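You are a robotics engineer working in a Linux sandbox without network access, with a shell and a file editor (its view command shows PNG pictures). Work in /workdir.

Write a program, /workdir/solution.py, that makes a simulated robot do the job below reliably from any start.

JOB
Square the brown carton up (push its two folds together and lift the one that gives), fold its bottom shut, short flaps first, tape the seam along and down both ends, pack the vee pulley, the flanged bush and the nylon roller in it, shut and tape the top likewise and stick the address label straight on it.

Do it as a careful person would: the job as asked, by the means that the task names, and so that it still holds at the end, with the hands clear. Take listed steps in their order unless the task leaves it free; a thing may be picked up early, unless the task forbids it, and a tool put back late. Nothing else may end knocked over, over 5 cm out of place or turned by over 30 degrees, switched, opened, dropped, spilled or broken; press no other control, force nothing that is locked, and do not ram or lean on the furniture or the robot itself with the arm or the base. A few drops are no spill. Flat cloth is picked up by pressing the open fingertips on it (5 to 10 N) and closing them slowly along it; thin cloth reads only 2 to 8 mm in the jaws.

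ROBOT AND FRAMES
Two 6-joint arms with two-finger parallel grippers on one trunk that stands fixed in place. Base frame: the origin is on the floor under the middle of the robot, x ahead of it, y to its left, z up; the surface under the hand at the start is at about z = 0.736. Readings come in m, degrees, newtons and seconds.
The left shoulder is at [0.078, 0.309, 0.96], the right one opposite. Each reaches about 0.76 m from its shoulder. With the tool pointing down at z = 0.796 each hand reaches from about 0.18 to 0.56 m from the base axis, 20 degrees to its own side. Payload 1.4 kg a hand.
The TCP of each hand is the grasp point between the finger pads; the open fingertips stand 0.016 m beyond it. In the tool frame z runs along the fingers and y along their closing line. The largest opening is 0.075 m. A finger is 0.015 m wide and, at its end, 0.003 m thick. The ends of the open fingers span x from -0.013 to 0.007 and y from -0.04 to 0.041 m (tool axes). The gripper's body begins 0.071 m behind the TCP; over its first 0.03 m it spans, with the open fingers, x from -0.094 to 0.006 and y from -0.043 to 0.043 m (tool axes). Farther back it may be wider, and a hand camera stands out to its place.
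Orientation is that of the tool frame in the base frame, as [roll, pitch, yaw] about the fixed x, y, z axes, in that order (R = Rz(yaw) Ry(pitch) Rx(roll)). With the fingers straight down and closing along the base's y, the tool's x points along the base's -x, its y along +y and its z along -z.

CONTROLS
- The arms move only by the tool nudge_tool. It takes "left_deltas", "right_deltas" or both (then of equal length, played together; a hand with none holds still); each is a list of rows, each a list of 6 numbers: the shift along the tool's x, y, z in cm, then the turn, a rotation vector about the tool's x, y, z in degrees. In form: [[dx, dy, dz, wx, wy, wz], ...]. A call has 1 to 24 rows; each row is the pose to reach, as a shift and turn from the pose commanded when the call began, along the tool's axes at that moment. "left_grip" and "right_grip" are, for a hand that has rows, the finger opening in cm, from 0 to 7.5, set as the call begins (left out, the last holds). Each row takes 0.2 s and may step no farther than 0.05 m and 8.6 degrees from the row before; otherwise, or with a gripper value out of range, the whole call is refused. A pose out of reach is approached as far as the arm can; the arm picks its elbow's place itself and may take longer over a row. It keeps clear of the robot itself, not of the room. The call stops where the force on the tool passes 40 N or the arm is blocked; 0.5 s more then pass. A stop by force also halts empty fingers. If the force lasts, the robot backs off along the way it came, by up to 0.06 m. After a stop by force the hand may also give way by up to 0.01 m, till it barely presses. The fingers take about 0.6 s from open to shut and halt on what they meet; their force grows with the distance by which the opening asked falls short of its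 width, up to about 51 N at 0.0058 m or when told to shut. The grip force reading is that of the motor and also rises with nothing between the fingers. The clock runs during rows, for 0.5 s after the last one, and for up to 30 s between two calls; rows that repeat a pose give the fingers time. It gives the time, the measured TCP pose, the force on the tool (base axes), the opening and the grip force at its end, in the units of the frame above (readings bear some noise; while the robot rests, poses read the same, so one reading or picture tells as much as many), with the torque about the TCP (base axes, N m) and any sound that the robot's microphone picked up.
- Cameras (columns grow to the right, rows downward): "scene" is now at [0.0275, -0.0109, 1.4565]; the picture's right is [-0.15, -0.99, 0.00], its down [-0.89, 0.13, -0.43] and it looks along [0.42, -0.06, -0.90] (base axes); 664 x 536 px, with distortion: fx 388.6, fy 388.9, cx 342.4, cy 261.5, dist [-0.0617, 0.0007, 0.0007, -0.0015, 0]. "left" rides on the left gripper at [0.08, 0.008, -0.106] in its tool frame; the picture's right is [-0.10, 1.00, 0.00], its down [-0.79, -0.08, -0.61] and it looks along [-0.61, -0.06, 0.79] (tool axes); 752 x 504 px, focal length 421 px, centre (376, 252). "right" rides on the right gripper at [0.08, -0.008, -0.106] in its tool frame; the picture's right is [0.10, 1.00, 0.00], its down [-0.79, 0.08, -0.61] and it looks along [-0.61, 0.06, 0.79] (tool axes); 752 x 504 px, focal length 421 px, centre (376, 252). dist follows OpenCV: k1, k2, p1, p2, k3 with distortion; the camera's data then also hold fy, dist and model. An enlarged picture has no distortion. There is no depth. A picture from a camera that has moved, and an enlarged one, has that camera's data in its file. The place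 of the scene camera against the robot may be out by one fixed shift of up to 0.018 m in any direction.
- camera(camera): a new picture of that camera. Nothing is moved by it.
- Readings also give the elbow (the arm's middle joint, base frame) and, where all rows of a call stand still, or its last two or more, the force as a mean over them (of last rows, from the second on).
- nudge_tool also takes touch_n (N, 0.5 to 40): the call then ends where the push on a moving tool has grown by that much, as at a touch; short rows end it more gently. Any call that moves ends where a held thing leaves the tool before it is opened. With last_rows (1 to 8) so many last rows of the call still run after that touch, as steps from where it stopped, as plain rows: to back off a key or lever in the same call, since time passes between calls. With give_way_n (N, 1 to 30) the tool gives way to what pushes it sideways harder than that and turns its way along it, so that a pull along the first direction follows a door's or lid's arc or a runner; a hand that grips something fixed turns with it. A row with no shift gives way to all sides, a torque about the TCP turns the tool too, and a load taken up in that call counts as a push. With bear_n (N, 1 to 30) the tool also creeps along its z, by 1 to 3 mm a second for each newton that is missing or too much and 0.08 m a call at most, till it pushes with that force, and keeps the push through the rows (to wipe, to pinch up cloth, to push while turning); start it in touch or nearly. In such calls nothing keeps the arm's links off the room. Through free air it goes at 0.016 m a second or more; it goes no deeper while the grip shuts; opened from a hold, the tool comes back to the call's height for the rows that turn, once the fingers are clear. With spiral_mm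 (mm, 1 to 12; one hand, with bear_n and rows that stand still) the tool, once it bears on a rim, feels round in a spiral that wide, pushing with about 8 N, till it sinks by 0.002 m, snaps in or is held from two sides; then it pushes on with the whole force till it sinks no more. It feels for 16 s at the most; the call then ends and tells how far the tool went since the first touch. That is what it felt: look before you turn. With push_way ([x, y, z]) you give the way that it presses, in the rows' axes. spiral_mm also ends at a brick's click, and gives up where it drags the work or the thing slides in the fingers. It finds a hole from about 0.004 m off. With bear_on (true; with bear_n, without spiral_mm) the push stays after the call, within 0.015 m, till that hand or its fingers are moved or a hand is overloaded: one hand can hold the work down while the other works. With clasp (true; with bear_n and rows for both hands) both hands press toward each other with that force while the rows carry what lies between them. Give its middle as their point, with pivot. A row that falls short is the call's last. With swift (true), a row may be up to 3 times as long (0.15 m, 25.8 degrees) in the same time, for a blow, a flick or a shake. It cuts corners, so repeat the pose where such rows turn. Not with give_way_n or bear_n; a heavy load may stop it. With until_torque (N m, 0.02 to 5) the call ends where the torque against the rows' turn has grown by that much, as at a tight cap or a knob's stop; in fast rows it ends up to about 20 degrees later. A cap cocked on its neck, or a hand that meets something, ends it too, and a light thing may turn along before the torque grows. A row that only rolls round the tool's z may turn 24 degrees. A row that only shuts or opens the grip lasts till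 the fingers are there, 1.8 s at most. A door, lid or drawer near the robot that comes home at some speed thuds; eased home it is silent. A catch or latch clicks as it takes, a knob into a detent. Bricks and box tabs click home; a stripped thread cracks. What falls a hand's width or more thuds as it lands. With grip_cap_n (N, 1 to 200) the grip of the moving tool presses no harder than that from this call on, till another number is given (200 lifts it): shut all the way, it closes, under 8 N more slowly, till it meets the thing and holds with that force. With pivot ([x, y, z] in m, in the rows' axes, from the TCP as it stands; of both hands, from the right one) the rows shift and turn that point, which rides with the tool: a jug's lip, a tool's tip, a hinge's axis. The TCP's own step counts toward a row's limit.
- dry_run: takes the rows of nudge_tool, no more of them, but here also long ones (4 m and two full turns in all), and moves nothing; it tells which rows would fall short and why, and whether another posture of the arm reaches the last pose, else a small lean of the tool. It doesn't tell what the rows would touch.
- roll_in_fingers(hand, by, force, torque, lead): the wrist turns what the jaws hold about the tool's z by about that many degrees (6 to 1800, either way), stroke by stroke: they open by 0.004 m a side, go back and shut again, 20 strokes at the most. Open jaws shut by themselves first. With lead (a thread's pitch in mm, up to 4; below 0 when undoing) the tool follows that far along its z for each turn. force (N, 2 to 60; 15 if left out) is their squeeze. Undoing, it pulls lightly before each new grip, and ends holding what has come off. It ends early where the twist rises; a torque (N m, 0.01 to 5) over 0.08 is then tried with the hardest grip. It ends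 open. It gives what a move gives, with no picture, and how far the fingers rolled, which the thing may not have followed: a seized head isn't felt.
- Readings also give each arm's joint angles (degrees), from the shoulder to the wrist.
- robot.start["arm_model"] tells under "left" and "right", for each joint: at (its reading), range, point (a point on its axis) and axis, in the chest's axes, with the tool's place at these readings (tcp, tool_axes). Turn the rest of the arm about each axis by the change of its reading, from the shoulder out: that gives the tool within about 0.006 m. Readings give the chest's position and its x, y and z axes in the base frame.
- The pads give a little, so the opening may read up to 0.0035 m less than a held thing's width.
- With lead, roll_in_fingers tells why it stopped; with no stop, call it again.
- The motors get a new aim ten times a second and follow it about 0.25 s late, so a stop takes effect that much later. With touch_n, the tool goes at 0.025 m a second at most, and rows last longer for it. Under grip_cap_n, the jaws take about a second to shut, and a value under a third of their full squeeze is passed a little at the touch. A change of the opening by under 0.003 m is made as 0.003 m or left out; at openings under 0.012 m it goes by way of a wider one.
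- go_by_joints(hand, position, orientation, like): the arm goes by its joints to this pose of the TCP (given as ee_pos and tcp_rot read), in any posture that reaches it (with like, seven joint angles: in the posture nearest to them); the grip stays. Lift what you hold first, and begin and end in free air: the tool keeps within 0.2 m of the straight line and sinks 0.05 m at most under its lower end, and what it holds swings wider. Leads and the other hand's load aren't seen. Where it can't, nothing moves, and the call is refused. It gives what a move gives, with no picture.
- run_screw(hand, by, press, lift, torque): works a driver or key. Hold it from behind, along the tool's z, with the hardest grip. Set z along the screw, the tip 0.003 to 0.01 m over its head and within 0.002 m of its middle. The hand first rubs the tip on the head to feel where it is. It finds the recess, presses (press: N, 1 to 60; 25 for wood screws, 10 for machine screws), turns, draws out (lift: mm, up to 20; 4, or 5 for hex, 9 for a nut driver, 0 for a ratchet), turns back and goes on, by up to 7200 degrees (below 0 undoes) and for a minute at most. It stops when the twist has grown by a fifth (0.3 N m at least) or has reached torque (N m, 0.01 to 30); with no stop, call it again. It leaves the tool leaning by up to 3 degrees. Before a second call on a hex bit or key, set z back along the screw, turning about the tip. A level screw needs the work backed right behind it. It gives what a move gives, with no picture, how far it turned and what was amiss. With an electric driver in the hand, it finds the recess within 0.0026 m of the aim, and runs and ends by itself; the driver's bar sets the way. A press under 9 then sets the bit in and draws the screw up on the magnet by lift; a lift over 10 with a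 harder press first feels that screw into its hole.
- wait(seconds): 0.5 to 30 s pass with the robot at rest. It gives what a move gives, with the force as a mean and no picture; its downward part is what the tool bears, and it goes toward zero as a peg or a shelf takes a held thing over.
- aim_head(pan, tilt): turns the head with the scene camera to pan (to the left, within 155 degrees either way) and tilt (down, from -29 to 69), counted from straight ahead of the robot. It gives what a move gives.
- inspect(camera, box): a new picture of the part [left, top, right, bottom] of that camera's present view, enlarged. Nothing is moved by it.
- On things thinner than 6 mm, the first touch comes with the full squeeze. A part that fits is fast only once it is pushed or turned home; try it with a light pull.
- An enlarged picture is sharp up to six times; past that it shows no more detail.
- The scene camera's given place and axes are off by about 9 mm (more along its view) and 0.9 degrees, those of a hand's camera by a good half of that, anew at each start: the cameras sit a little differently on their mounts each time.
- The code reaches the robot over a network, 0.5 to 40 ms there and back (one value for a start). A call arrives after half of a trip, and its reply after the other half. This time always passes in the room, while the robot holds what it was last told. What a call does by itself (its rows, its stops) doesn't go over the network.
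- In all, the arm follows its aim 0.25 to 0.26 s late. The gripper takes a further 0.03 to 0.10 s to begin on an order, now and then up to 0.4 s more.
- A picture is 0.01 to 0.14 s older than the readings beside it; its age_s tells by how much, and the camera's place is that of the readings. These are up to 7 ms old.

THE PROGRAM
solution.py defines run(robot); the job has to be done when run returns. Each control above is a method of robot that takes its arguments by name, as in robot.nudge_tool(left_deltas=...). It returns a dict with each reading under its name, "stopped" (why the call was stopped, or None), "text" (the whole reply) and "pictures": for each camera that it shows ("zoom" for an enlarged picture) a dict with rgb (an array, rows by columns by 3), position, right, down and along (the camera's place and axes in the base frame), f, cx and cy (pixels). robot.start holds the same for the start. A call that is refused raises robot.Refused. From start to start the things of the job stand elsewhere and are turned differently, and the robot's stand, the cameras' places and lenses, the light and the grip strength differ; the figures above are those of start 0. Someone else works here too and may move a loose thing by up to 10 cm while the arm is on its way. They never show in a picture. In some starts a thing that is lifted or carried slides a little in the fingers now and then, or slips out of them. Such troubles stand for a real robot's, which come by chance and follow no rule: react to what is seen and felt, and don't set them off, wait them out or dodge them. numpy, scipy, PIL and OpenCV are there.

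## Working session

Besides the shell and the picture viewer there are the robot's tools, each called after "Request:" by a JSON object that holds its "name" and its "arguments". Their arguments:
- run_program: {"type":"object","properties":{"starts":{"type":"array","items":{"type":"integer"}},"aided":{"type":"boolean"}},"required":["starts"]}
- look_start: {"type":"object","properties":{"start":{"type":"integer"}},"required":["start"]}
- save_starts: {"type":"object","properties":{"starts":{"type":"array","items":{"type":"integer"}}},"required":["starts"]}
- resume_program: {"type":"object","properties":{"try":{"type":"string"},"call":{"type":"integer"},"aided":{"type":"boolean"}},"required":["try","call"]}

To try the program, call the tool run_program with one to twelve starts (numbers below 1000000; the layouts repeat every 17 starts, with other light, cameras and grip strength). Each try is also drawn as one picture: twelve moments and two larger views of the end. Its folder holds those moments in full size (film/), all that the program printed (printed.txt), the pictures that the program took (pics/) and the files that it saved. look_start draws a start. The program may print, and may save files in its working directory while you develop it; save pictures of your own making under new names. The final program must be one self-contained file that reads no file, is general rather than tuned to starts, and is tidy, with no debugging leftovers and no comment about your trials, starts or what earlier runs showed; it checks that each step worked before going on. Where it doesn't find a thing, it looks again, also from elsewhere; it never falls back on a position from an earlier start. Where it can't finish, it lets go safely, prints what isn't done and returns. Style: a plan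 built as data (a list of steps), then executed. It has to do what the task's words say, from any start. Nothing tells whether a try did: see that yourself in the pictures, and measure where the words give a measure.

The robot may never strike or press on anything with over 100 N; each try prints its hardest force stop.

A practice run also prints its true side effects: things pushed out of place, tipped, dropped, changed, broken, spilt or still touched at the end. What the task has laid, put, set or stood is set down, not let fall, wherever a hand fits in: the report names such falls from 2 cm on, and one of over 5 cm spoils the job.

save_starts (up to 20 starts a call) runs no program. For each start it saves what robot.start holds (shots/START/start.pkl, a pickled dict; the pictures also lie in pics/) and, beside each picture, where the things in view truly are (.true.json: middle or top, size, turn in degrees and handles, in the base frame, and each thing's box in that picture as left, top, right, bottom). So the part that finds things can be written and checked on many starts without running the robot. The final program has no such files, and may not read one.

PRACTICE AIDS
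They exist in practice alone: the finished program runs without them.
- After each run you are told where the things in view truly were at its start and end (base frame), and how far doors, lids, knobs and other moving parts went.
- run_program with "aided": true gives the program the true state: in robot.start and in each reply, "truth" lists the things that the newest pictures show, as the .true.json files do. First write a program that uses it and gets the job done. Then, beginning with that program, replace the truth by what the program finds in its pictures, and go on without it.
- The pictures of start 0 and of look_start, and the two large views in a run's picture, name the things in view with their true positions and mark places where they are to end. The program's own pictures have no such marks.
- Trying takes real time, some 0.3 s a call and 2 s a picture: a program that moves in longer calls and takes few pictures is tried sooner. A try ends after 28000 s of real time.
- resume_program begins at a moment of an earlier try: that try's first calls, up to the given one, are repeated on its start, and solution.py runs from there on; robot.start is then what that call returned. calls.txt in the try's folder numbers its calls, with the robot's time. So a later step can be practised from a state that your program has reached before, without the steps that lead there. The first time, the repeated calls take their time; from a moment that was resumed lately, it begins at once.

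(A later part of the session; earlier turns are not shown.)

View /workdir/my/a.png

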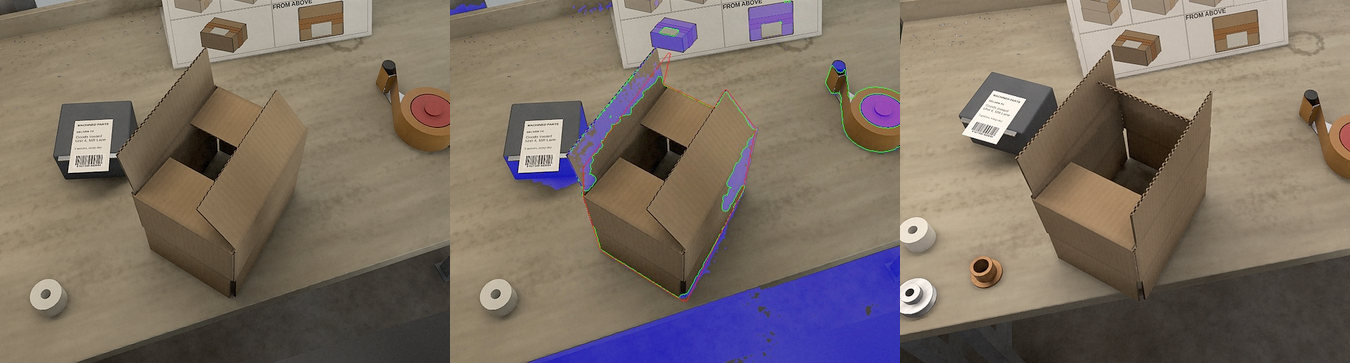

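```bash
cd /workdir && wc -l src/*.py && cat src/eyes.py src/things.py
```

```text
   130 src/cam.py
   168 src/eyes.py
   186 src/flaps.py
   189 src/flat.py
   191 src/job.py
   392 src/kin.py
    99 src/label.py
   217 src/motion.py
   131 src/pack.py
    60 src/plan.py
   107 src/survey.py
   208 src/tape.py
   184 src/things.py
   102 src/turn.py
  2364 total
# ---------------------------------------------------------------- the cameras


def grain(rgb, wood):
    """The fine pattern of the wood in a picture from above, and where there is wood."""
    mask = grown(grown(Colours(rgb, wood).wood, 1), -6).astype(np.float32)
    light = np.log(rgb.sum(axis=2) + 12.0) * mask
    fine, coarse = (blur(light, sigma) / (blur(mask, sigma) + 1e-6) for sigma in (0.9, 4))
    return np.clip(fine - coarse, -0.06, 0.06) * mask, mask


def match_grain(seen, known, reach, half=18):
    """Pairs of pixels at which two pictures from above show the same piece of wood."""
    (pattern, mask), pairs, edge = seen, [], half + reach
    other, wood = (np.pad(part, edge) for part in known)
    other += (1 - wood) * np.random.default_rng(0).normal(0, 0.012, wood.shape)
    for row, col in half + half * np.argwhere(cv2.blur(mask, (2 * half,) * 2)[half:-half:half, half:-half:half] > 0.8):
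        piece = pattern[row - half:row + half, col - half:col + half]
        score = cv2.matchTemplate(other[row:row + 2 * edge, col:col + 2 * edge], piece, cv2.TM_CCOEFF_NORMED)
        _, best, _, (x, y) = cv2.minMaxLoc(score)
        if best > 0.55 and 0 < x < 2 * reach and 0 < y < 2 * reach:
            fine = [(a - c) / (2 * (a - 2 * b + c) - 1e-9) for a, b, c in (score[y, x - 1:x + 2], score[y - 1:y + 2, x])]
            pairs.append([col, row, col + x - reach + fine[0], row + y - reach + fine[1]])
    pairs = np.array(pairs).reshape(-1, 2, 2).transpose(1, 0, 2)
    if pairs.shape[1] < 12:
        return pairs[:, :0]
    agree = cv2.findHomography(pairs[0].copy(), pairs[1].copy(), cv2.RANSAC, 1.5)[1].ravel() > 0
    return pairs[:, agree & (agree.sum() >= 12)]


def tie_points(view, wood, chart, known):
    """Pixels of a hand's picture and the points of the chart that they show; none if the wood is not recognised."""
    def shifted(x):
        return view.posed(view.place + 0.02 * x[:3], tilted(4 * x[3:]) @ view.axes)

    guess, soft = view, blur(view.rgb, 0.8)
    for reach in (50, 8, 4):
        seen, same = match_grain(grain(guess.sample(chart.points, soft), wood), known, reach)
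        pixels, points = guess.pixel(chart.point(seen)), chart.point(same)
        if not len(pixels):
            break
        guess = shifted(least_squares(lambda x: np.r_[(shifted(x).pixel(points) - pixels).ravel(), x], np.zeros(6), loss="soft_l1").x)
    return pixels[::1 + len(pixels) // 40], points[::1 + len(pixels) // 40]


class Eyes:
    """The three cameras, with what is known of their true places and colours."""

    HEAD = {"pan": -15, "tilt": 55}
    FINGERTIPS = np.array([[0.004, -0.0395, 0.016], [0.004, 0.0395, 0.016]])

    def __init__(self, rig):
        self.rig, self.robot = rig, rig.robot
        self.shift, self.swing, self.mounts, self.wood, self.whole = np.zeros(3), np.eye(3), {}, {}, None
        for hand in rig.hands:
            (p, R), view = hand.arm.fk(hand.q), self.picture(hand.name)
            self.mounts[hand] = R.T @ (view.place - p), R.T @ view.axes

    def picture(self, camera):
        return View(self.robot.camera(camera=camera)["pictures"][camera])

    def aim(self, table):
        """Turn the head to the table and learn the colour of the wood."""
        self.rig.note(self.robot.aim_head(**self.HEAD))
        self.rig.wait(0.5)
        self.whole = self.picture("scene")
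        self.wood[None] = np.median(tones(self.whole.sample(Chart(table, 0.003, (0.7, 0.35), (0.28, -0.75)).points)), axis=(0, 1))

    def look(self, middle=None, size=None):
        """A picture from the head, of everything or of so many metres round a point."""
        if middle is None:
            view = self.picture("scene")
        else:
            whole, extent = self.corrected(self.whole), np.array(self.whole.rgb.shape[1::-1])
            half = extent / 2 * min(1, size * whole.K[0, 0] / ((middle - whole.place) @ whole.axes[:, 2]) / extent[0])
            at = np.clip(whole.pixel(middle), half, extent - half)
            view = View(self.robot.inspect(camera="scene", box=[int(n) for n in np.r_[at - half, at + half]])["pictures"]["zoom"])
        return self.corrected(view)

    def corrected(self, view):
        return view.posed(view.place + self.shift, self.swing @ view.axes)

    def mounted(self, view, hand, q):
        (p, R), (place, axes) = hand.arm.fk(q), self.mounts[hand]
        return view.posed(p + R @ place, R @ axes)

    def sight(self, middle=None, size=None, hand=None):
        """A picture from the head or from a hand, its colours, and where the arms may hide something."""
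        self.rig.wait(0.5)
        view = self.mounted(self.picture(hand.name), hand, hand.q) if hand else self.look(middle, size)
        arms = [b for h in self.rig.hands for b in h.balls(room=0.005 if h is hand else 0.015)]
        return view, Colours(view.rgb, self.wood[hand]), view.behind(arms)

    def fingertips(self, hand, views):
        """Where the hand's camera shows the two open fingertips: as the tops of what is dark in most pictures."""
        dark = np.median([tones(view.rgb)[..., 0] for view in views], axis=0) < self.wood[hand][0] - 0.55
        dark, found = np.argwhere(grown(grown(dark, -1), 1))[:, ::-1], []
        for expected in views[0].posed(*self.mounts[hand]).pixel(self.FINGERTIPS):
            near = dark[np.linalg.norm(dark - expected, axis=1) < 55]
            if not len(near):
                raise Failed(f"the {hand.name} camera does not show its fingers")
            top = near[:, 1].min()
            found.append([near[near[:, 1] <= top + 2, 0].mean(), top])
        return np.array(found)

    def weights(self, height, hand, q, view, pixels):
        """A matrix for the misses in a hand's picture, which plays down what a little play in the joints explains."""
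        points = self.mounted(view, hand, q).at_height(pixels, height)
        play = np.array([(self.mounted(view, hand, q + 0.3 * joint).pixel(points) - pixels).ravel() / 3 for joint in np.eye(6)])
        explained = np.linalg.solve(play @ play.T + np.eye(6), play)
        return np.vstack([np.eye(pixels.size) - play.T @ explained, explained]) / 3

    def calibrate(self, chart, above, shots):
        """Find the errors of cameras and joints from the wood that head and hands both saw. Gives the table's height."""
        known, ties, tips, stated = grain(above, self.wood[None]), [], {}, dict(self.mounts)
        for hand, taken in shots.items():
            seen = np.vstack([view.sample(chart.points)[known[1] > 0] for _, view in taken])
            self.wood[hand] = np.median(tones(seen[None, seen[:, 1] > 70])[0], axis=0)
            tips[hand] = self.fingertips(hand, [view for _, view in taken])
            found = [(hand, q, view, *tie_points(view, self.wood[hand], chart, known)) for q, view in taken]
            found = [tie for tie in found if len(tie[3])]
            if len(found) < 4:
                raise Failed(f"the {hand.name} camera does not recognise the table")
            ties += [(*tie, self.weights(chart.corner[2], *tie[:4])) for tie in found]

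        def misses(x):
            self.shift, self.swing, table = 0.012 * x[:3], tilted(0.9 * x[3:6]), chart.corner[2] + 0.007 * x[6]
            out, head = [x], self.whole.place + self.shift
            for hand, y in zip(shots, x[7:].reshape(2, -1)):
                hand.arm = hand.stated.bent(2 * y[:6], 0.3 * y[12:].reshape(6, 3))
                self.mounts[hand] = stated[hand][0] + 0.005 * y[6:9], tilted(0.5 * y[9:12]) @ stated[hand][1]
                out.append((shots[hand][0][1].posed(*self.mounts[hand]).pixel(self.FINGERTIPS) - tips[hand]).ravel() / 2)
            for hand, q, view, pixels, points, weights in ties:
                rays = (points - self.whole.place) @ self.swing.T
                out.append(weights @ (self.mounted(view, hand, q).pixel(head + rays * (table - head[2]) / rays[:, 2:]) - pixels).ravel())
            return np.concatenate(out)

        best = least_squares(misses, np.zeros(67), loss="cauchy", f_scale=3, max_nfev=25).x
        if np.median(np.abs(misses(best))) > 0.3:
            raise Failed("the cameras do not agree")
        calib_note(self, best, misses(best), ties)  #D
        return chart.corner[2] + 0.007 * best[6]


class Fit:
    """Moves a thing's outline onto the pixels that look like it and off those that do not."""

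    def __init__(self, view, like, unlike):
        self.view, self.like, self.unlike = view, like.astype(np.uint8), (unlike & ~like).astype(np.uint8)

    def score(self, thing):
        mask = self.view.outline(thing.hulls())
        return cv2.countNonZero(mask & self.like) - cv2.countNonZero(mask & self.unlike)

    def best(self, make, steps):
        """The best of the things that make(changes) gives; the search begins with changes of these sizes."""
        x = np.zeros(len(steps))
        for size in (1, -0.5, 0.2):
            options = {"initial_simplex": x + size * np.eye(len(x) + 1, len(x), -1), "xatol": 0.02, "fatol": 5, "maxfev": 80 * len(x)}
            x = minimize(lambda x: x @ x - self.score(make(x * steps)), x, method="Nelder-Mead", options=options).x
        return make(x * steps)

    def agreement(self, thing):
        """How well the pixels along the outline bear it out, from -1 to 1, and the share of the thing that is in sight."""
        mask = self.view.outline(thing.hulls()) > 0
        inner, outer = grown(mask, -2) & ~grown(mask, -8), grown(mask, 8) & ~grown(mask, 2)
        right, wrong = (int(self.like[a].sum() + self.unlike[b].sum()) for a, b in ((inner, outer), (outer, inner)))
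        return (right - wrong) / (right + wrong + 1), self.view.share(np.vstack(thing.hulls())) * self.like[mask].sum() / (mask.sum() + 1)
# ---------------------------------------------------------------- the things

FRONT, RIGHT, BACK, LEFT = range(4)


class Carton:
    """The carton's place and state.

    Its axes run along the seam (u), across it (w) and toward the end that is
    being worked on (n). `skew` is the angle between the front and the left
    wall. `flaps` holds the angles of the four flaps at that end and of the
    four at the other: 0 is open, 90 shut.
    """

    LONG, SHORT, TALL, FLAP, BOARD = 0.21, 0.15, 0.096, 0.075, 0.0035
    FLAT = 2.0

    def __init__(self, centre, axes, skew=90.0, flaps=np.zeros(8)):
        self.centre, self.axes, self.skew, self.flaps = np.array(centre, float), axes, skew, np.array(flaps, float)
        self.u, self.w, self.n = axes.T
        self.rim = self.centre + self.TALL / 2 * self.n
        self.across = self.u * cos(skew) + self.w * sin(skew)

    def but(self, **changes):
        return Carton(**{"centre": self.centre, "axes": self.axes, "skew": self.skew, "flaps": self.flaps, **changes})

    def moved(self, change):
        """The carton shifted along x and y and turned about the upright."""
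        return self.but(centre=self.centre + [*change[:2], 0], axes=turn(UP, change[2]) @ self.axes)

    def skewed(self, skew):
        """The carton at another skew, with its front wall where it is."""
        return self.but(centre=self.centre + self.fold(-1) - self.but(skew=skew).fold(-1), skew=skew)

    def folded(self, angles):
        """The carton with the flaps that are named at these angles."""
        return self.but(flaps=[angles.get(index, angle) for index, angle in enumerate(self.flaps)])

    def other_end(self):
        """The same carton, described from its other end."""
        return self.but(axes=self.axes * [-1, 1, -1], skew=180 - self.skew, flaps=self.flaps[[4, 7, 6, 5, 0, 3, 2, 1]])

    def resting(self, height):
        return self.but(centre=self.centre + (height - np.vstack(self.hulls())[:, 2].min()) * UP)

    def wall(self, side):
        """A wall's middle, its inward normal and half its length."""
        sign = 1 if side in (FRONT, LEFT) else -1
        if side in (FRONT, BACK):
            span, inward, length = self.SHORT * self.across, self.w, self.LONG
        else:
            span, inward, length = self.LONG * self.u, cross(self.across, self.n), self.SHORT
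        return self.centre - sign * (span + self.BOARD * inward) / 2, sign * inward, length / 2

    def fold(self, sign):
        """The middle of the left (-1) or right (1) of the two edges along which the carton folds flat."""
        return self.centre + sign * (self.LONG * self.u + self.SHORT * self.across) / 2

    def flap(self, index, angle=None):
        """The middle of a flap's crease and the flap's axes: to its free edge, to its inside, along the crease."""
        middle, inward, _ = self.wall(index % 4)
        out = self.n if index < 4 else -self.n
        angle = self.flaps[index] if angle is None else angle
        axes = [out * cos(angle) + inward * sin(angle), inward * cos(angle) - out * sin(angle), cross(out, inward)]
        return middle + out * (self.TALL / 2 - 0.004 * (index % 2)), np.transpose(axes)

    def boxes(self):
        out = []
        for side in range(4):
            middle, _, half = self.wall(side)
            out.append(box(middle, self.flap(side, 0)[1], [self.TALL / 2, self.BOARD / 2, half]))
            for hinge, axes in (self.flap(side), self.flap(side + 4)):
                out.append(box(hinge + self.FLAP / 2 * axes[:, 0], axes, [self.FLAP / 2, self.BOARD / 2, half]))
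        return out

    def hulls(self):
        panels = [corners(*panel) for panel in self.boxes()]
        return [np.vstack(panels[::3])] + panels[1::3] + panels[2::3]


class Thing:
    """A rigid thing with its own origin and axes. Where it stands on the table, its origin lies on the table."""

    def __init__(self, foot, axes=np.eye(3)):
        self.foot, self.axes = np.array(foot, float), axes

    def at(self, points):
        return self.foot + np.asarray(points) @ self.axes.T

    def placed(self, foot, axes=np.eye(3)):
        thing = copy.copy(self)
        thing.foot, thing.axes = np.array(foot, float), axes
        return thing

    def moved(self, change):
        """The thing shifted along x and y and, if there is a third number, turned by it."""
        return self.placed(self.foot + [*change[:2], 0], turn(UP, sum(change[2:])) @ self.axes)


class Leaflet(Thing):
    """The leaflet on its stand; x runs back from the middle of its lower edge."""

    def hulls(self):
        return [self.at([[x, y, z] for x, z in ((0, 0), (0.15, 0.265)) for y in (-0.21, 0.21)])]

    def boxes(self):
        board = box(self.at([0.075, 0, 0.132]), self.axes @ turn(EY, 29.5), [0.004, 0.21, 0.155])
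        return [board, box(self.at([0.15, 0, 0.08]), self.axes, [0.05, 0.21, 0.08])]


class Label(Thing):
    """The address label on its feeder; x runs from the label's free end into the feeder."""

    LENGTH, WIDTH, HEIGHT = 0.1, 0.062, 0.075

    def sheet(self, room=0.012):
        """The label, with room round it, as it sticks to whatever touches it."""
        return box(self.at(self.HEIGHT * UP), self.axes, [self.LENGTH / 2, self.WIDTH / 2, 0], room)

    def feeder(self):
        return box(self.at([0.033, 0, self.HEIGHT / 2]), self.axes, [0.059, 0.06, self.HEIGHT / 2])

    def hulls(self):
        return [corners(*self.sheet(0))]

    def boxes(self):
        return [self.sheet(), self.feeder()]


class Part(Thing):
    """One of the things to pack: a stack of (radius, top), the radius of its bore and its colour.

    It is gripped `hold` above its foot by a hand that leans back by `lean`, as its place in the carton asks.
    """

    PADS = np.array([-0.003, 0, 0.006])

    def __init__(self, stack, bore, colour, hold, lean):
        super().__init__(np.zeros(3))
        self.stack, self.colour, self.hold, self.lean = stack, colour, hold, lean
        self.radius, self.height = stack[0][0], stack[-1][1]
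        body = next((radius, top) for radius, top in stack if top > hold)
        self.width, self.circles = 2 * body[0], [body, (bore, self.height)]

    def hulls(self):
        return [self.at(drum(0, radius, top)) for radius, top in self.stack]

    def boxes(self):
        return [box(self.at(self.height / 2 * UP), self.axes, [0.3 * self.radius, 0.3 * self.radius, 0], 0.7 * self.radius)]

    def spotted(self, view, colours, near, reach):
        """The likeliest place of the part within reach of a point that is level with its foot, and how likely it is, up to 1."""
        chart = Chart(near[2], 0.001, *(near[:2, None] + [reach + 0.03, -reach - 0.03]))
        circles = [roundness(view.sample(chart.points + top * UP, colours.light), radius / chart.step) for radius, top in self.circles]
        coloured = blur(view.sample(chart.points + self.height * UP, getattr(colours, self.colour).astype(np.float32)), 10)
        _, score, _, at = cv2.minMaxLoc((np.mean(circles, axis=0) + np.min(circles, axis=0)) / 2 * np.minimum(3 * coloured, 1))
        return self.placed(chart.point(at)), score


PARTS = {
    "vee pulley": Part([(0.027, 0.018), (0.013, 0.028)], 0.0055, "grey", 0.014, 45),
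    "flanged bush": Part([(0.023, 0.005), (0.016, 0.03)], 0.011, "brown", 0.021, 12),
    "nylon roller": Part([(0.022, 0.032)], 0.007, "grey", 0.021, 8),
}


class Gun(Thing):
    """The tape gun as it lies on its side; x runs to its nose."""

    GRIP = np.array([-0.05, -0.018, 0.023])
    ROLL = np.array([0.033, 0.010, 0.029])
    ROLLER = np.array([0.141, -0.050, 0.029])
    MASS = np.array([0.021, -0.005, 0.027])
    WEIGHT, ROLLER_RADIUS, HANDLE = 4.3, 0.012, 0.022
    BALLS = [(point, 0.032) for point in ROLL + 0.026 * RING[::4]] + [((x, -0.018, 0.029), 0.019) for x in (-0.08, -0.11, -0.14)]
    BALLS += [(ROLLER, 0.03), ((ROLL + 2 * ROLLER) / 3, 0.03)]

    def hulls(self):
        """Its red parts: the handle and the face of the hub."""
        handle = corners([-0.091, -0.018, 0.029], np.eye(3), [0.062, self.HANDLE / 2, 0.016])
        return [self.at(handle), self.at(self.ROLL + 0.024 * UP + 0.0375 * RING)]

    def boxes(self):
        return [ball(self.at(point), radius) for point, radius in self.BALLS]
```

```bash
cd /workdir && cat src/job.py src/flaps.py
```

```text
# ---------------------------------------------------------------- what the robot knows

LOOKOUTS = {"left": [(0.36, 0.08), (0.54, 0.08), (0.44, -0.12)], "right": [(0.36, -0.52), (0.5, -0.52), (0.44, -0.2)]}


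def also_from_the_hands(see):
    """Where the head does not find a thing, let each parked hand look over its side of the table."""
    def look(job, *args, **options):
        def from_above(hand, spot):
            point = np.array([*spot, job.table])
            job.show(hand, point, 0.45 * UP - 0.14 * heading(azimuth(point - hand.arm.point[0])), over=18)
            try:
                return see(job, *args, hand=hand, **options)
            finally:
                job.park(hand)

        try:
            if globals().get("BLIND") and all(map(job.parked, job.rig.hands)): raise Failed("blind")  #D
            return see(job, *args, **options)
        except Failed as trouble:
            return first_that_works(from_above, [(h, spot) for h in job.rig.hands if job.parked(h) for spot in LOOKOUTS[h.name]], trouble)

    return look


class Job:
    """The robot, and the things on the table as they were last seen.

    `flat` and `upright` are the carton as it is to lie for squaring and to stand for all that follows.
    """

    PARKED = {"left": np.array([-25.0, -10, 100, 60, 90, 0]), "right": np.array([-50.0, -10, 100, 60, 90, 0])}

    def __init__(self, robot):
        self.robot, self.rig = robot, Rig(robot)
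        self.eyes = Eyes(self.rig)
        self.table, self.edge, self.drawings, self.things = 0.74, None, [], {}
        self.flat = self.upright = self.gun_home = None
        self.retrying = False

    @property
    def carton(self):
        return self.things["carton"]

    @carton.setter
    def carton(self, carton):
        self.things["carton"] = carton

    def room(self, *but, sunk=0.0):
        """Boxes for the table, the robot's stand, the neighbour's bench and all things but those named or held."""
        fixed = [block([-1, -2, 0], [2, 2, self.table - sunk]), STAND,
                 block([0, 0.38, 0], [2, 2, self.table + 0.07]), block([0.6, 0.38, 0], [2, 2, self.table + 0.3])]
        but += tuple(hand.holds for hand in self.rig.hands)
        return fixed + [b for name, thing in self.things.items() if name not in but for b in thing.boxes()]

    def inset(self, point):
        """How far a point lies inside the table's edge."""
        return cv2.pointPolygonTest(self.edge, (float(point[0]), float(point[1])), True)

    def parked(self, hand):
        return np.abs(hand.q - self.PARKED[hand.name]).max() < 5

    def park(self, *hands):
        away = {hand: self.PARKED[hand.name] for hand in hands or self.rig.hands if not self.parked(hand)}
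        if away:
            self.rig.travel(away, self.room())
            self.rig.wait(0.5)
        for hand in away:
            if not hand.holds and hand.lags((0.01, 4)):
                self.rig.settle(hand)

    def approach(self, ways, gap=None):
        """Bring the hands through free air to where their ways begin."""
        self.rig.travel({hand: way[0] for hand, way in ways.items()}, self.room(), None if gap is None else dict.fromkeys(ways, gap))

    def show(self, hand, point, offset, over=0):
        """Bring a hand's camera to about that offset from a point, which is to lie so many degrees over the picture's middle."""
        place, axes = self.eyes.mounts[hand]
        goal = Goal(point + offset, [(axes @ [0, -sin(over), cos(over)], -unit(offset), 1.0)], local=place)
        self.approach({hand: self.rig.plan(hand, [goal], self.room(), margin=0.03)})

    def back_off(self):
        """Ease off, let go of whatever is not being carried, put down what is, and clear the table."""
        rig = self.rig
        free = [hand for hand in rig.hands if not hand.holds or hand.gap < 0.01]
        for hand in free:
            hand.carry()
        low = [hand for hand in rig.hands if hand.place()[2] < self.table + 0.27]
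        if low:
            rig.follow({hand: rig.shifted(hand, 0 * UP) for hand in low}, step=0.015)
            rig.play({hand: [hand.aim] for hand in low}, {hand: min(OPEN, hand.gap + 0.02) for hand in free})
            out = {hand: -0.05 * hand.arm.fk(hand.q)[1][:, 2] * (hand in free) for hand in low}
            rig.follow({hand: rig.shifted(hand, out[hand] + 0.01 * UP, out[hand] + 0.08 * UP) for hand in low}, step=0.015)
        self.park(*free)
        for hand in rig.hands:
            if hand.holds:
                hand.lay_down()
        self.park()
        for hand in rig.hands:
            rig.settle(hand)

    def let_go(self, hands, gap=OPEN, rise=0.06):
        self.rig.play({hand: [hand.aim] for hand in hands}, dict.fromkeys(hands, gap))
        self.rig.follow({hand: self.rig.shifted(hand, 0.02 * UP, rise * UP) for hand in hands}, step=0.02)

    def accept(self, name, fit, thing, least=0.6):
        """Take a thing's new place if the picture bears it out."""
        agreement, shown = fit.agreement(thing)
        fit_note(self, name, fit, thing, agreement, shown)  #D
        if agreement < least or shown < 0.25:
            raise Failed(f"the {name} is not to be seen")
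        self.things[name] = thing
        return thing

    @also_from_the_hands
    def see_carton(self, *guesses, skew=True, flaps=(), judge=None, hand=None):
        """Find the carton, with its skew and the angles of its bent long flaps and of those named.

        Between several guesses the outline decides, or else the judge.
        """
        guesses = guesses or [self.carton]
        flaps = list(flaps) + [side for side in (FRONT, BACK) if 0 != guesses[0].flaps[side] < 70]
        view, colours, arms = self.eyes.sight(guesses[0].centre, 0.62, hand)

        def evidence(cast):
            looks = Colours(view.rgb, self.eyes.wood[hand], cast)
            drawn = grown(view.outline(self.drawings), 5) & looks.brown
            return Fit(view, solid(looks.brown) & ~drawn, (looks.wood | ~arms & (looks.warmth < 0.06)) & ~drawn & (looks.light > -0.8))

        def near(guess):
            def changed(x):
                moved = guess.moved(x[:3]).but(skew=max(Carton.FLAT, guess.skew + x[3]))
                return moved.folded(dict(zip(flaps, guess.flaps[flaps] + x[4:]))).resting(self.table)
            return fit.best(changed, [0.015, 0.015, 5, 8 * (skew and guess.flaps[::2].max() < 90)] + [10] * len(flaps))

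        def around(guess):
            found, shifts = near(guess), np.linspace(-0.1, 0.1, 7)
            if fit.agreement(found)[0] > 0.88:
                return found
            strewn = [guess.moved([x, y, yaw]) for x in shifts for y in shifts for yaw in range(-30, 31, 15)]
            return max([found, *map(near, sorted(strewn, key=fit.score)[-3:])], key=fit.score)

        fit, *others = map(evidence, (0.02, 0, 0.04, 0.06))
        best = max(map(around, guesses), key=(lambda carton: judge(carton, view, colours)) if judge else fit.score)
        fit = max(fit, *others, key=lambda other: np.dot(other.agreement(best), [1, 0.2]))
        return self.accept("carton", fit, around(best), 0.6 if judge else 0.7)

    @also_from_the_hands
    def see_gun(self, hand=None):
        """Find the gun by its red hub and handle."""
        middle = self.things["gun"].foot if "gun" in self.things else None
        view, colours, arms = self.eyes.sight(middle, 0.55, hand)
        chart = Chart(self.table + 0.045, 0.002, y=(0.25, -0.85))
        reds = [oblong(rim) for rim in chart.patches(grown(view.sample(chart.points, colours.red.astype(np.uint8)), 1))[:2]]
        if len(reds) < 2:
            raise Failed("the gun is not to be seen")
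        hub, handle = (red[0] for red in sorted(reds, key=lambda red: red[2] / (red[3] + 1e-6)))
        axes = turn(UP, azimuth(hub - handle) - 12.5)
        guess = Gun((hub - axes @ Gun.ROLL) * [1, 1, 0] + self.table * UP, axes)
        fit = Fit(view, colours.red, colours.wood | ~arms)
        return self.accept("gun", fit, fit.best(guess.moved, [0.008, 0.008, 4]))

    @also_from_the_hands
    def see_label(self, hand=None):
        """Find the label as a white sheet with the dark feeder round its far end."""
        middle = self.things["label"].at(Label.HEIGHT * UP) if "label" in self.things else None
        view, colours, arms = self.eyes.sight(middle, 0.35, hand)
        shown = ~arms & ~grown(view.outline(self.things["leaflet"].hulls()), 6)
        chart = Chart(self.table + Label.HEIGHT, 0.004, (0.8, 0.3), (0.3, -0.7))
        white, dark = (view.sample(chart.points, (mask & shown).astype(np.float32)) for mask in (colours.white, colours.light < -0.4))
        middle = chart.point(cv2.minMaxLoc(blur(white, 5) * blur(dark, 11))[3]) - Label.HEIGHT * UP
        fit = Fit(view, solid(colours.white & shown), shown)
        found = [fit.best(Label(middle, turn(UP, yaw)).moved, [0.01, 0.01, 10]) for yaw in (-40, 0, 40)]
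        return self.accept("label", fit, max(found, key=fit.score), 0.7)

    @also_from_the_hands
    def see_part(self, name, hand=None):
        """Find a part where it was, or else anywhere on the table."""
        known = [(self.things[name].foot, 0.14)] if name in self.things else []
        areas = known + [(np.array([0.47, y, self.table]), 0.28) for y in (0.05, -0.45)]
        return first_that_works(self.spot_part, [(name, *area, hand) for area in areas], f"the {name} is not to be seen")

    def spot_part(self, name, near, reach, hand):
        view, colours, _ = self.eyes.sight(near, 2.3 * reach, hand)
        part, score = PARTS[name].spotted(view, colours, near, reach)
        rival = max(other.spotted(view, colours, part.foot, 0.01)[1] for other in PARTS.values() if other is not PARTS[name])
        fit_note(self, name, None, part, score, rival)  #D
        if score < max(rival - 0.1, 0.4 if reach < 0.05 else 0.5):
            raise Failed(f"the {name} is not where it was")
        self.things[name] = part
        return part
# ---------------------------------------------------------------- flaps


def pinch_goal(carton, side, along, lean, angle=None, back=0.0, camera=1, force=(0, 0, 0), radius=0.06):
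    """The fingers round a flap's free edge, leaning along its crease by that many degrees."""
    hinge, axes = carton.flap(side, angle)
    tool = axes @ frame([-cos(lean), 0, sin(lean)], [0, 0, -camera])
    return Goal(hinge + axes @ [radius, 0, along] - back * tool[:, 2], oriented(tool, 1.0), local=TCP, force=force)


def short_side(hand):
    """A hand's short flap, where along its crease the hand works, and how it leans."""
    return (LEFT, 0.035, -5) if hand.side > 0 else (RIGHT, 0.018, -22)


def short_pinch(carton, hand, **options):
    return pinch_goal(carton, *short_side(hand), camera=-1, **options)


def check_pinch(job, hands):
    if min(hand.gap for hand in hands) < 0.001:
        raise Failed("the fingers missed the flap")


def pinch_shorts(job, hands):
    """Take hold of the short flaps, each with the hand on its side."""
    rig = job.rig
    ways = {h: rig.plan(h, [short_pinch(job.carton, h, back=back) for back in (0.06, 0.0)], job.room("carton"), gap=OPEN) for h in hands}
    job.approach(ways, OPEN)
    rig.follow(legs(ways, 1), step=0.015)
    rig.follow(legs(ways, 1), grips=dict.fromkeys(hands, 0), grip_cap_n=200)
    check_pinch(job, hands)


def push_goal(carton, hand, angle, inward=1, push=0.0, off=0.0, up=0.0):
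    """One finger of the open hand against the short flap on its side, to push it in (1) or out (-1). The left hand leans clear of the right."""
    side, along, lean = short_side(hand)
    hinge, upright = carton.flap(side, 0)
    axes = carton.flap(side, angle)[1]
    tool = carton.flap(side, 3 * inward - 9 if side == LEFT else 0)[1] @ frame([-cos(lean), 0, sin(lean)], EZ)
    finger = [-0.003, 0.04 * inward * np.sign(tool[:, 1] @ upright[:, 1]), 0.015]
    below_edge = carton.flap(side, inward * max(inward * angle, 20))[1][:, 0] * np.interp(angle, [90, 135], [0.018, 0.03])
    point = hinge + axes @ [carton.FLAP, -0.002 * inward, along] - below_edge + upright @ [up, -off * inward, 0]
    return Goal(point, oriented(tool, 0.6), local=finger, force=push * (inward * axes[:, 1] - 0.25 * UP))


def push_short(job, hand, end, force):
    """Push a short flap round to that angle, while the other hand holds the opposite one."""
    rig, anchor, carton, side = job.rig, job.rig.other(hand), job.carton, short_side(hand)[0]
    start = np.clip(carton.flaps[side], -70, 20)
    inward = np.sign(end - start)
    goals = [push_goal(carton, hand, start, inward, off=0.022, up=up) for up in (0.055, 0)] + [push_goal(carton, hand, start, inward)]
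    for angle in np.arange(end, start, -20 * inward)[::-1]:
        goals.append(push_goal(carton, hand, angle, inward, force * np.interp(abs(angle - start), [0, 20], [0.5, 1])))
    way = rig.plan(hand, goals, job.room("carton"), gap=OPEN)
    job.approach({hand: way}, OPEN)
    brace = [anchor.pushing(anchor.aim, -0.7 * goal.force * [1, 1, 0] - UP) for goal in goals]
    rig.follow({hand: way[1:], anchor: brace[1:-1] + [anchor.aim]}, step=0.012)
    job.carton = carton.folded({side: end})
    st(job, "pushed")  #D


def spread_flap(job):
    """Bend the near short flap outward, which makes room for the hand."""
    carton_ready(job)
    pinch_shorts(job, [job.rig.right])
    push_short(job, job.rig.left, -100, 4)
    job.rig.wait(8)
    job.let_go(job.rig.hands, rise=0.09)
    job.carton = job.carton.folded({LEFT: -60})
    job.park()
    if job.see_carton(flaps=[LEFT]).flaps[LEFT] > -35:
        raise Failed("the flap does not stay open")


def tuck_short(job, hand):
    """Push a short flap in and clamp it to its wall, bent well past shut."""
    rig, (side, along, _) = job.rig, short_side(hand)
    push_short(job, hand, 130, 5)
    hinge, upright = job.carton.flap(side, 0)
    clamp = Goal(hinge + upright @ [-0.034, 0.014, along], push_goal(job.carton, hand, 0).along, force=-4.5 * UP)
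    rig.follow({hand: rig.plan(hand, [clamp], job.room("carton"), seed=hand.q)}, step=0.004, grips={hand: 0.024}, grip_cap_n=20, rest=4)
    st(job, "clamped", True)  #D


def fold_shorts(job):
    left, right = job.rig.hands
    if carton_ready(job).flaps[RIGHT] < 45:
        pinch_shorts(job, [right])
        tuck_short(job, left)
        job.let_go([right])
        tuck_short(job, right)
        job.rig.wait(12)
        job.let_go([left, right], 0.055, 0.13)
    job.carton = job.carton.folded({LEFT: 85, RIGHT: 85})
    job.park()
    if job.see_carton(job.carton, job.carton.folded({RIGHT: 0})).flaps[RIGHT] < 45:
        raise Failed("the short flaps do not stay down")


def hold_shorts(job):
    """Keep both short flaps down with the open fingers of the right hand. Gives the hand's way out."""
    rig, right, carton = job.rig, job.rig.right, job.carton
    tool = carton.axes @ frame([-sin(5), -sin(8), -cos(8)], -EY)
    stages = (0.11, 0), (0.03, 0), (-0.014, 2)
    goals = [Goal(carton.rim + carton.axes @ [0, -0.042, height], oriented(tool, 0.6), force=-press * UP) for height, press in stages]
    way = rig.plan(right, goals, job.room("carton"), gap=OPEN)
    job.approach({right: way}, OPEN)
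    rig.follow({right: way[1:]}, step=0.015)
    st(job, "holding", True)  #D
    return rig.shifted(right, *np.array([[0, 0.005, 0.03], [0, 0.03, 0.08], [0.06, 0.03, 0.14]]) @ carton.axes.T)


def closing_arc(carton, side, along):
    """Places and forces for a fingertip that comes down on a half shut long flap and presses it flat."""
    def at(angle):
        hinge, axes = carton.flap(side, angle)
        return hinge + axes @ [0.053, -0.003, 0] + along * carton.u

    start = carton.flaps[side]
    return [(at(start) + 0.05 * UP, 0 * UP)] + [(at(start + share * (90 - start)), -10 * share * UP) for share in (0, 0.4, 0.7, 1)]


def hold_front(job, clear_of=()):
    """Press the front long flap flat with the right hand. Gives the hand's way out."""
    rig, right, carton = job.rig, job.rig.right, job.carton
    goals = [fingertip(point, carton.w, 35, -carton.w, force) for point, force in closing_arc(carton, FRONT, 0.083)]
    way = rig.plan(right, goals, job.room("carton") + list(clear_of), gap=0)
    job.approach({right: way}, 0)
    rig.follow({right: way[1:]}, step=0.012)
    st(job, "front down", True)  #D
    return way[-2::-1]


def crease_long(job, side):
    """Take a long flap by its near end and roll it almost shut, while the right hand keeps down what is in its way."""
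    def camera_clears_stand(carton):
        return (carton.wall(side)[0] - 0.226 * carton.u)[0] > 0.213

    rig, (left, right), carton = job.rig, job.rig.hands, carton_ready(job, camera_clears_stand)
    sign, start = 1 if side == BACK else -1, carton.flaps[side]

    def at(angle, press=0.0, back=0.0):
        return pinch_goal(carton, side, -0.094 * sign, 72 * sign, angle, back, sign, -press * UP, 0.044 + back)

    goals = [at(start, back=0.04), at(start), at(start, 4), at(15, 5), at(32, 6), at(50, 7), at(65, 8), at(77, 8), at(65, 3), at(45), at(45, back=0.04)]
    way = rig.plan(left, goals, job.room("carton"), gap=0.02, margin=0.018)
    job.approach({left: way}, 0.05)
    rig.follow({left: way[1:2]}, step=0.015)
    rig.grip(left, 0, grip_cap_n=200)
    st(job, "pinched")  #D
    check_pinch(job, [left])
    out = hold_shorts(job) if side == FRONT else hold_front(job)
    job.carton = carton.folded({side: max(start, 20)})
    rig.follow({left: way[2:5]}, step=0.012, swing=5)
    st(job, "32", True)  #D
    if side == FRONT:
        rig.follow({right: out}, step=0.02)
    rig.follow({left: way[5:8]}, step=0.012, swing=5)
    st(job, "80", True)  #D
    rig.wait(10)
    rig.follow({left: way[8:10]}, step=0.012, swing=5)
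    if side == BACK:
        rig.follow({right: out}, step=0.015)
    rig.grip(left, 0.03)
    rig.follow({left: way[10:]}, step=0.015)
    job.carton = carton.folded({side: 45})
    job.park()
    if job.see_carton().flaps[side] < 30:
        raise Failed("the long flap does not stay bent")


def hold_longs(job):
    """Press the long flaps shut one after the other, and leave the left hand's fingers astride the seam."""
    rig, (left, right), carton = job.rig, job.rig.hands, job.carton
    arc = closing_arc(carton, BACK, -0.045)
    goals = [fingertip(point - 0.022 * carton.w, carton.u, 24, -carton.u, force, 0.6) for point, force in arc + [(arc[-1][0], -19 * UP)]]
    way = rig.plan(left, goals, job.room("carton"), gap=0.04)
    hold_front(job, [b for q in way[:2] for b in left.balls(q, 0.025)])
    job.approach({left: way}, 0.04)
    rig.follow({left: way[1:-1]}, step=0.012)
    st(job, "both down", True)  #D
    rig.follow({left: way[-1:], right: rig.shifted(right, 0.005 * UP, 0.05 * (UP - carton.w + carton.u))}, step=0.012)
    job.carton = carton.folded(dict.fromkeys(range(4), 90))
    job.park(right)
    st(job, "shut", True)  #D
```

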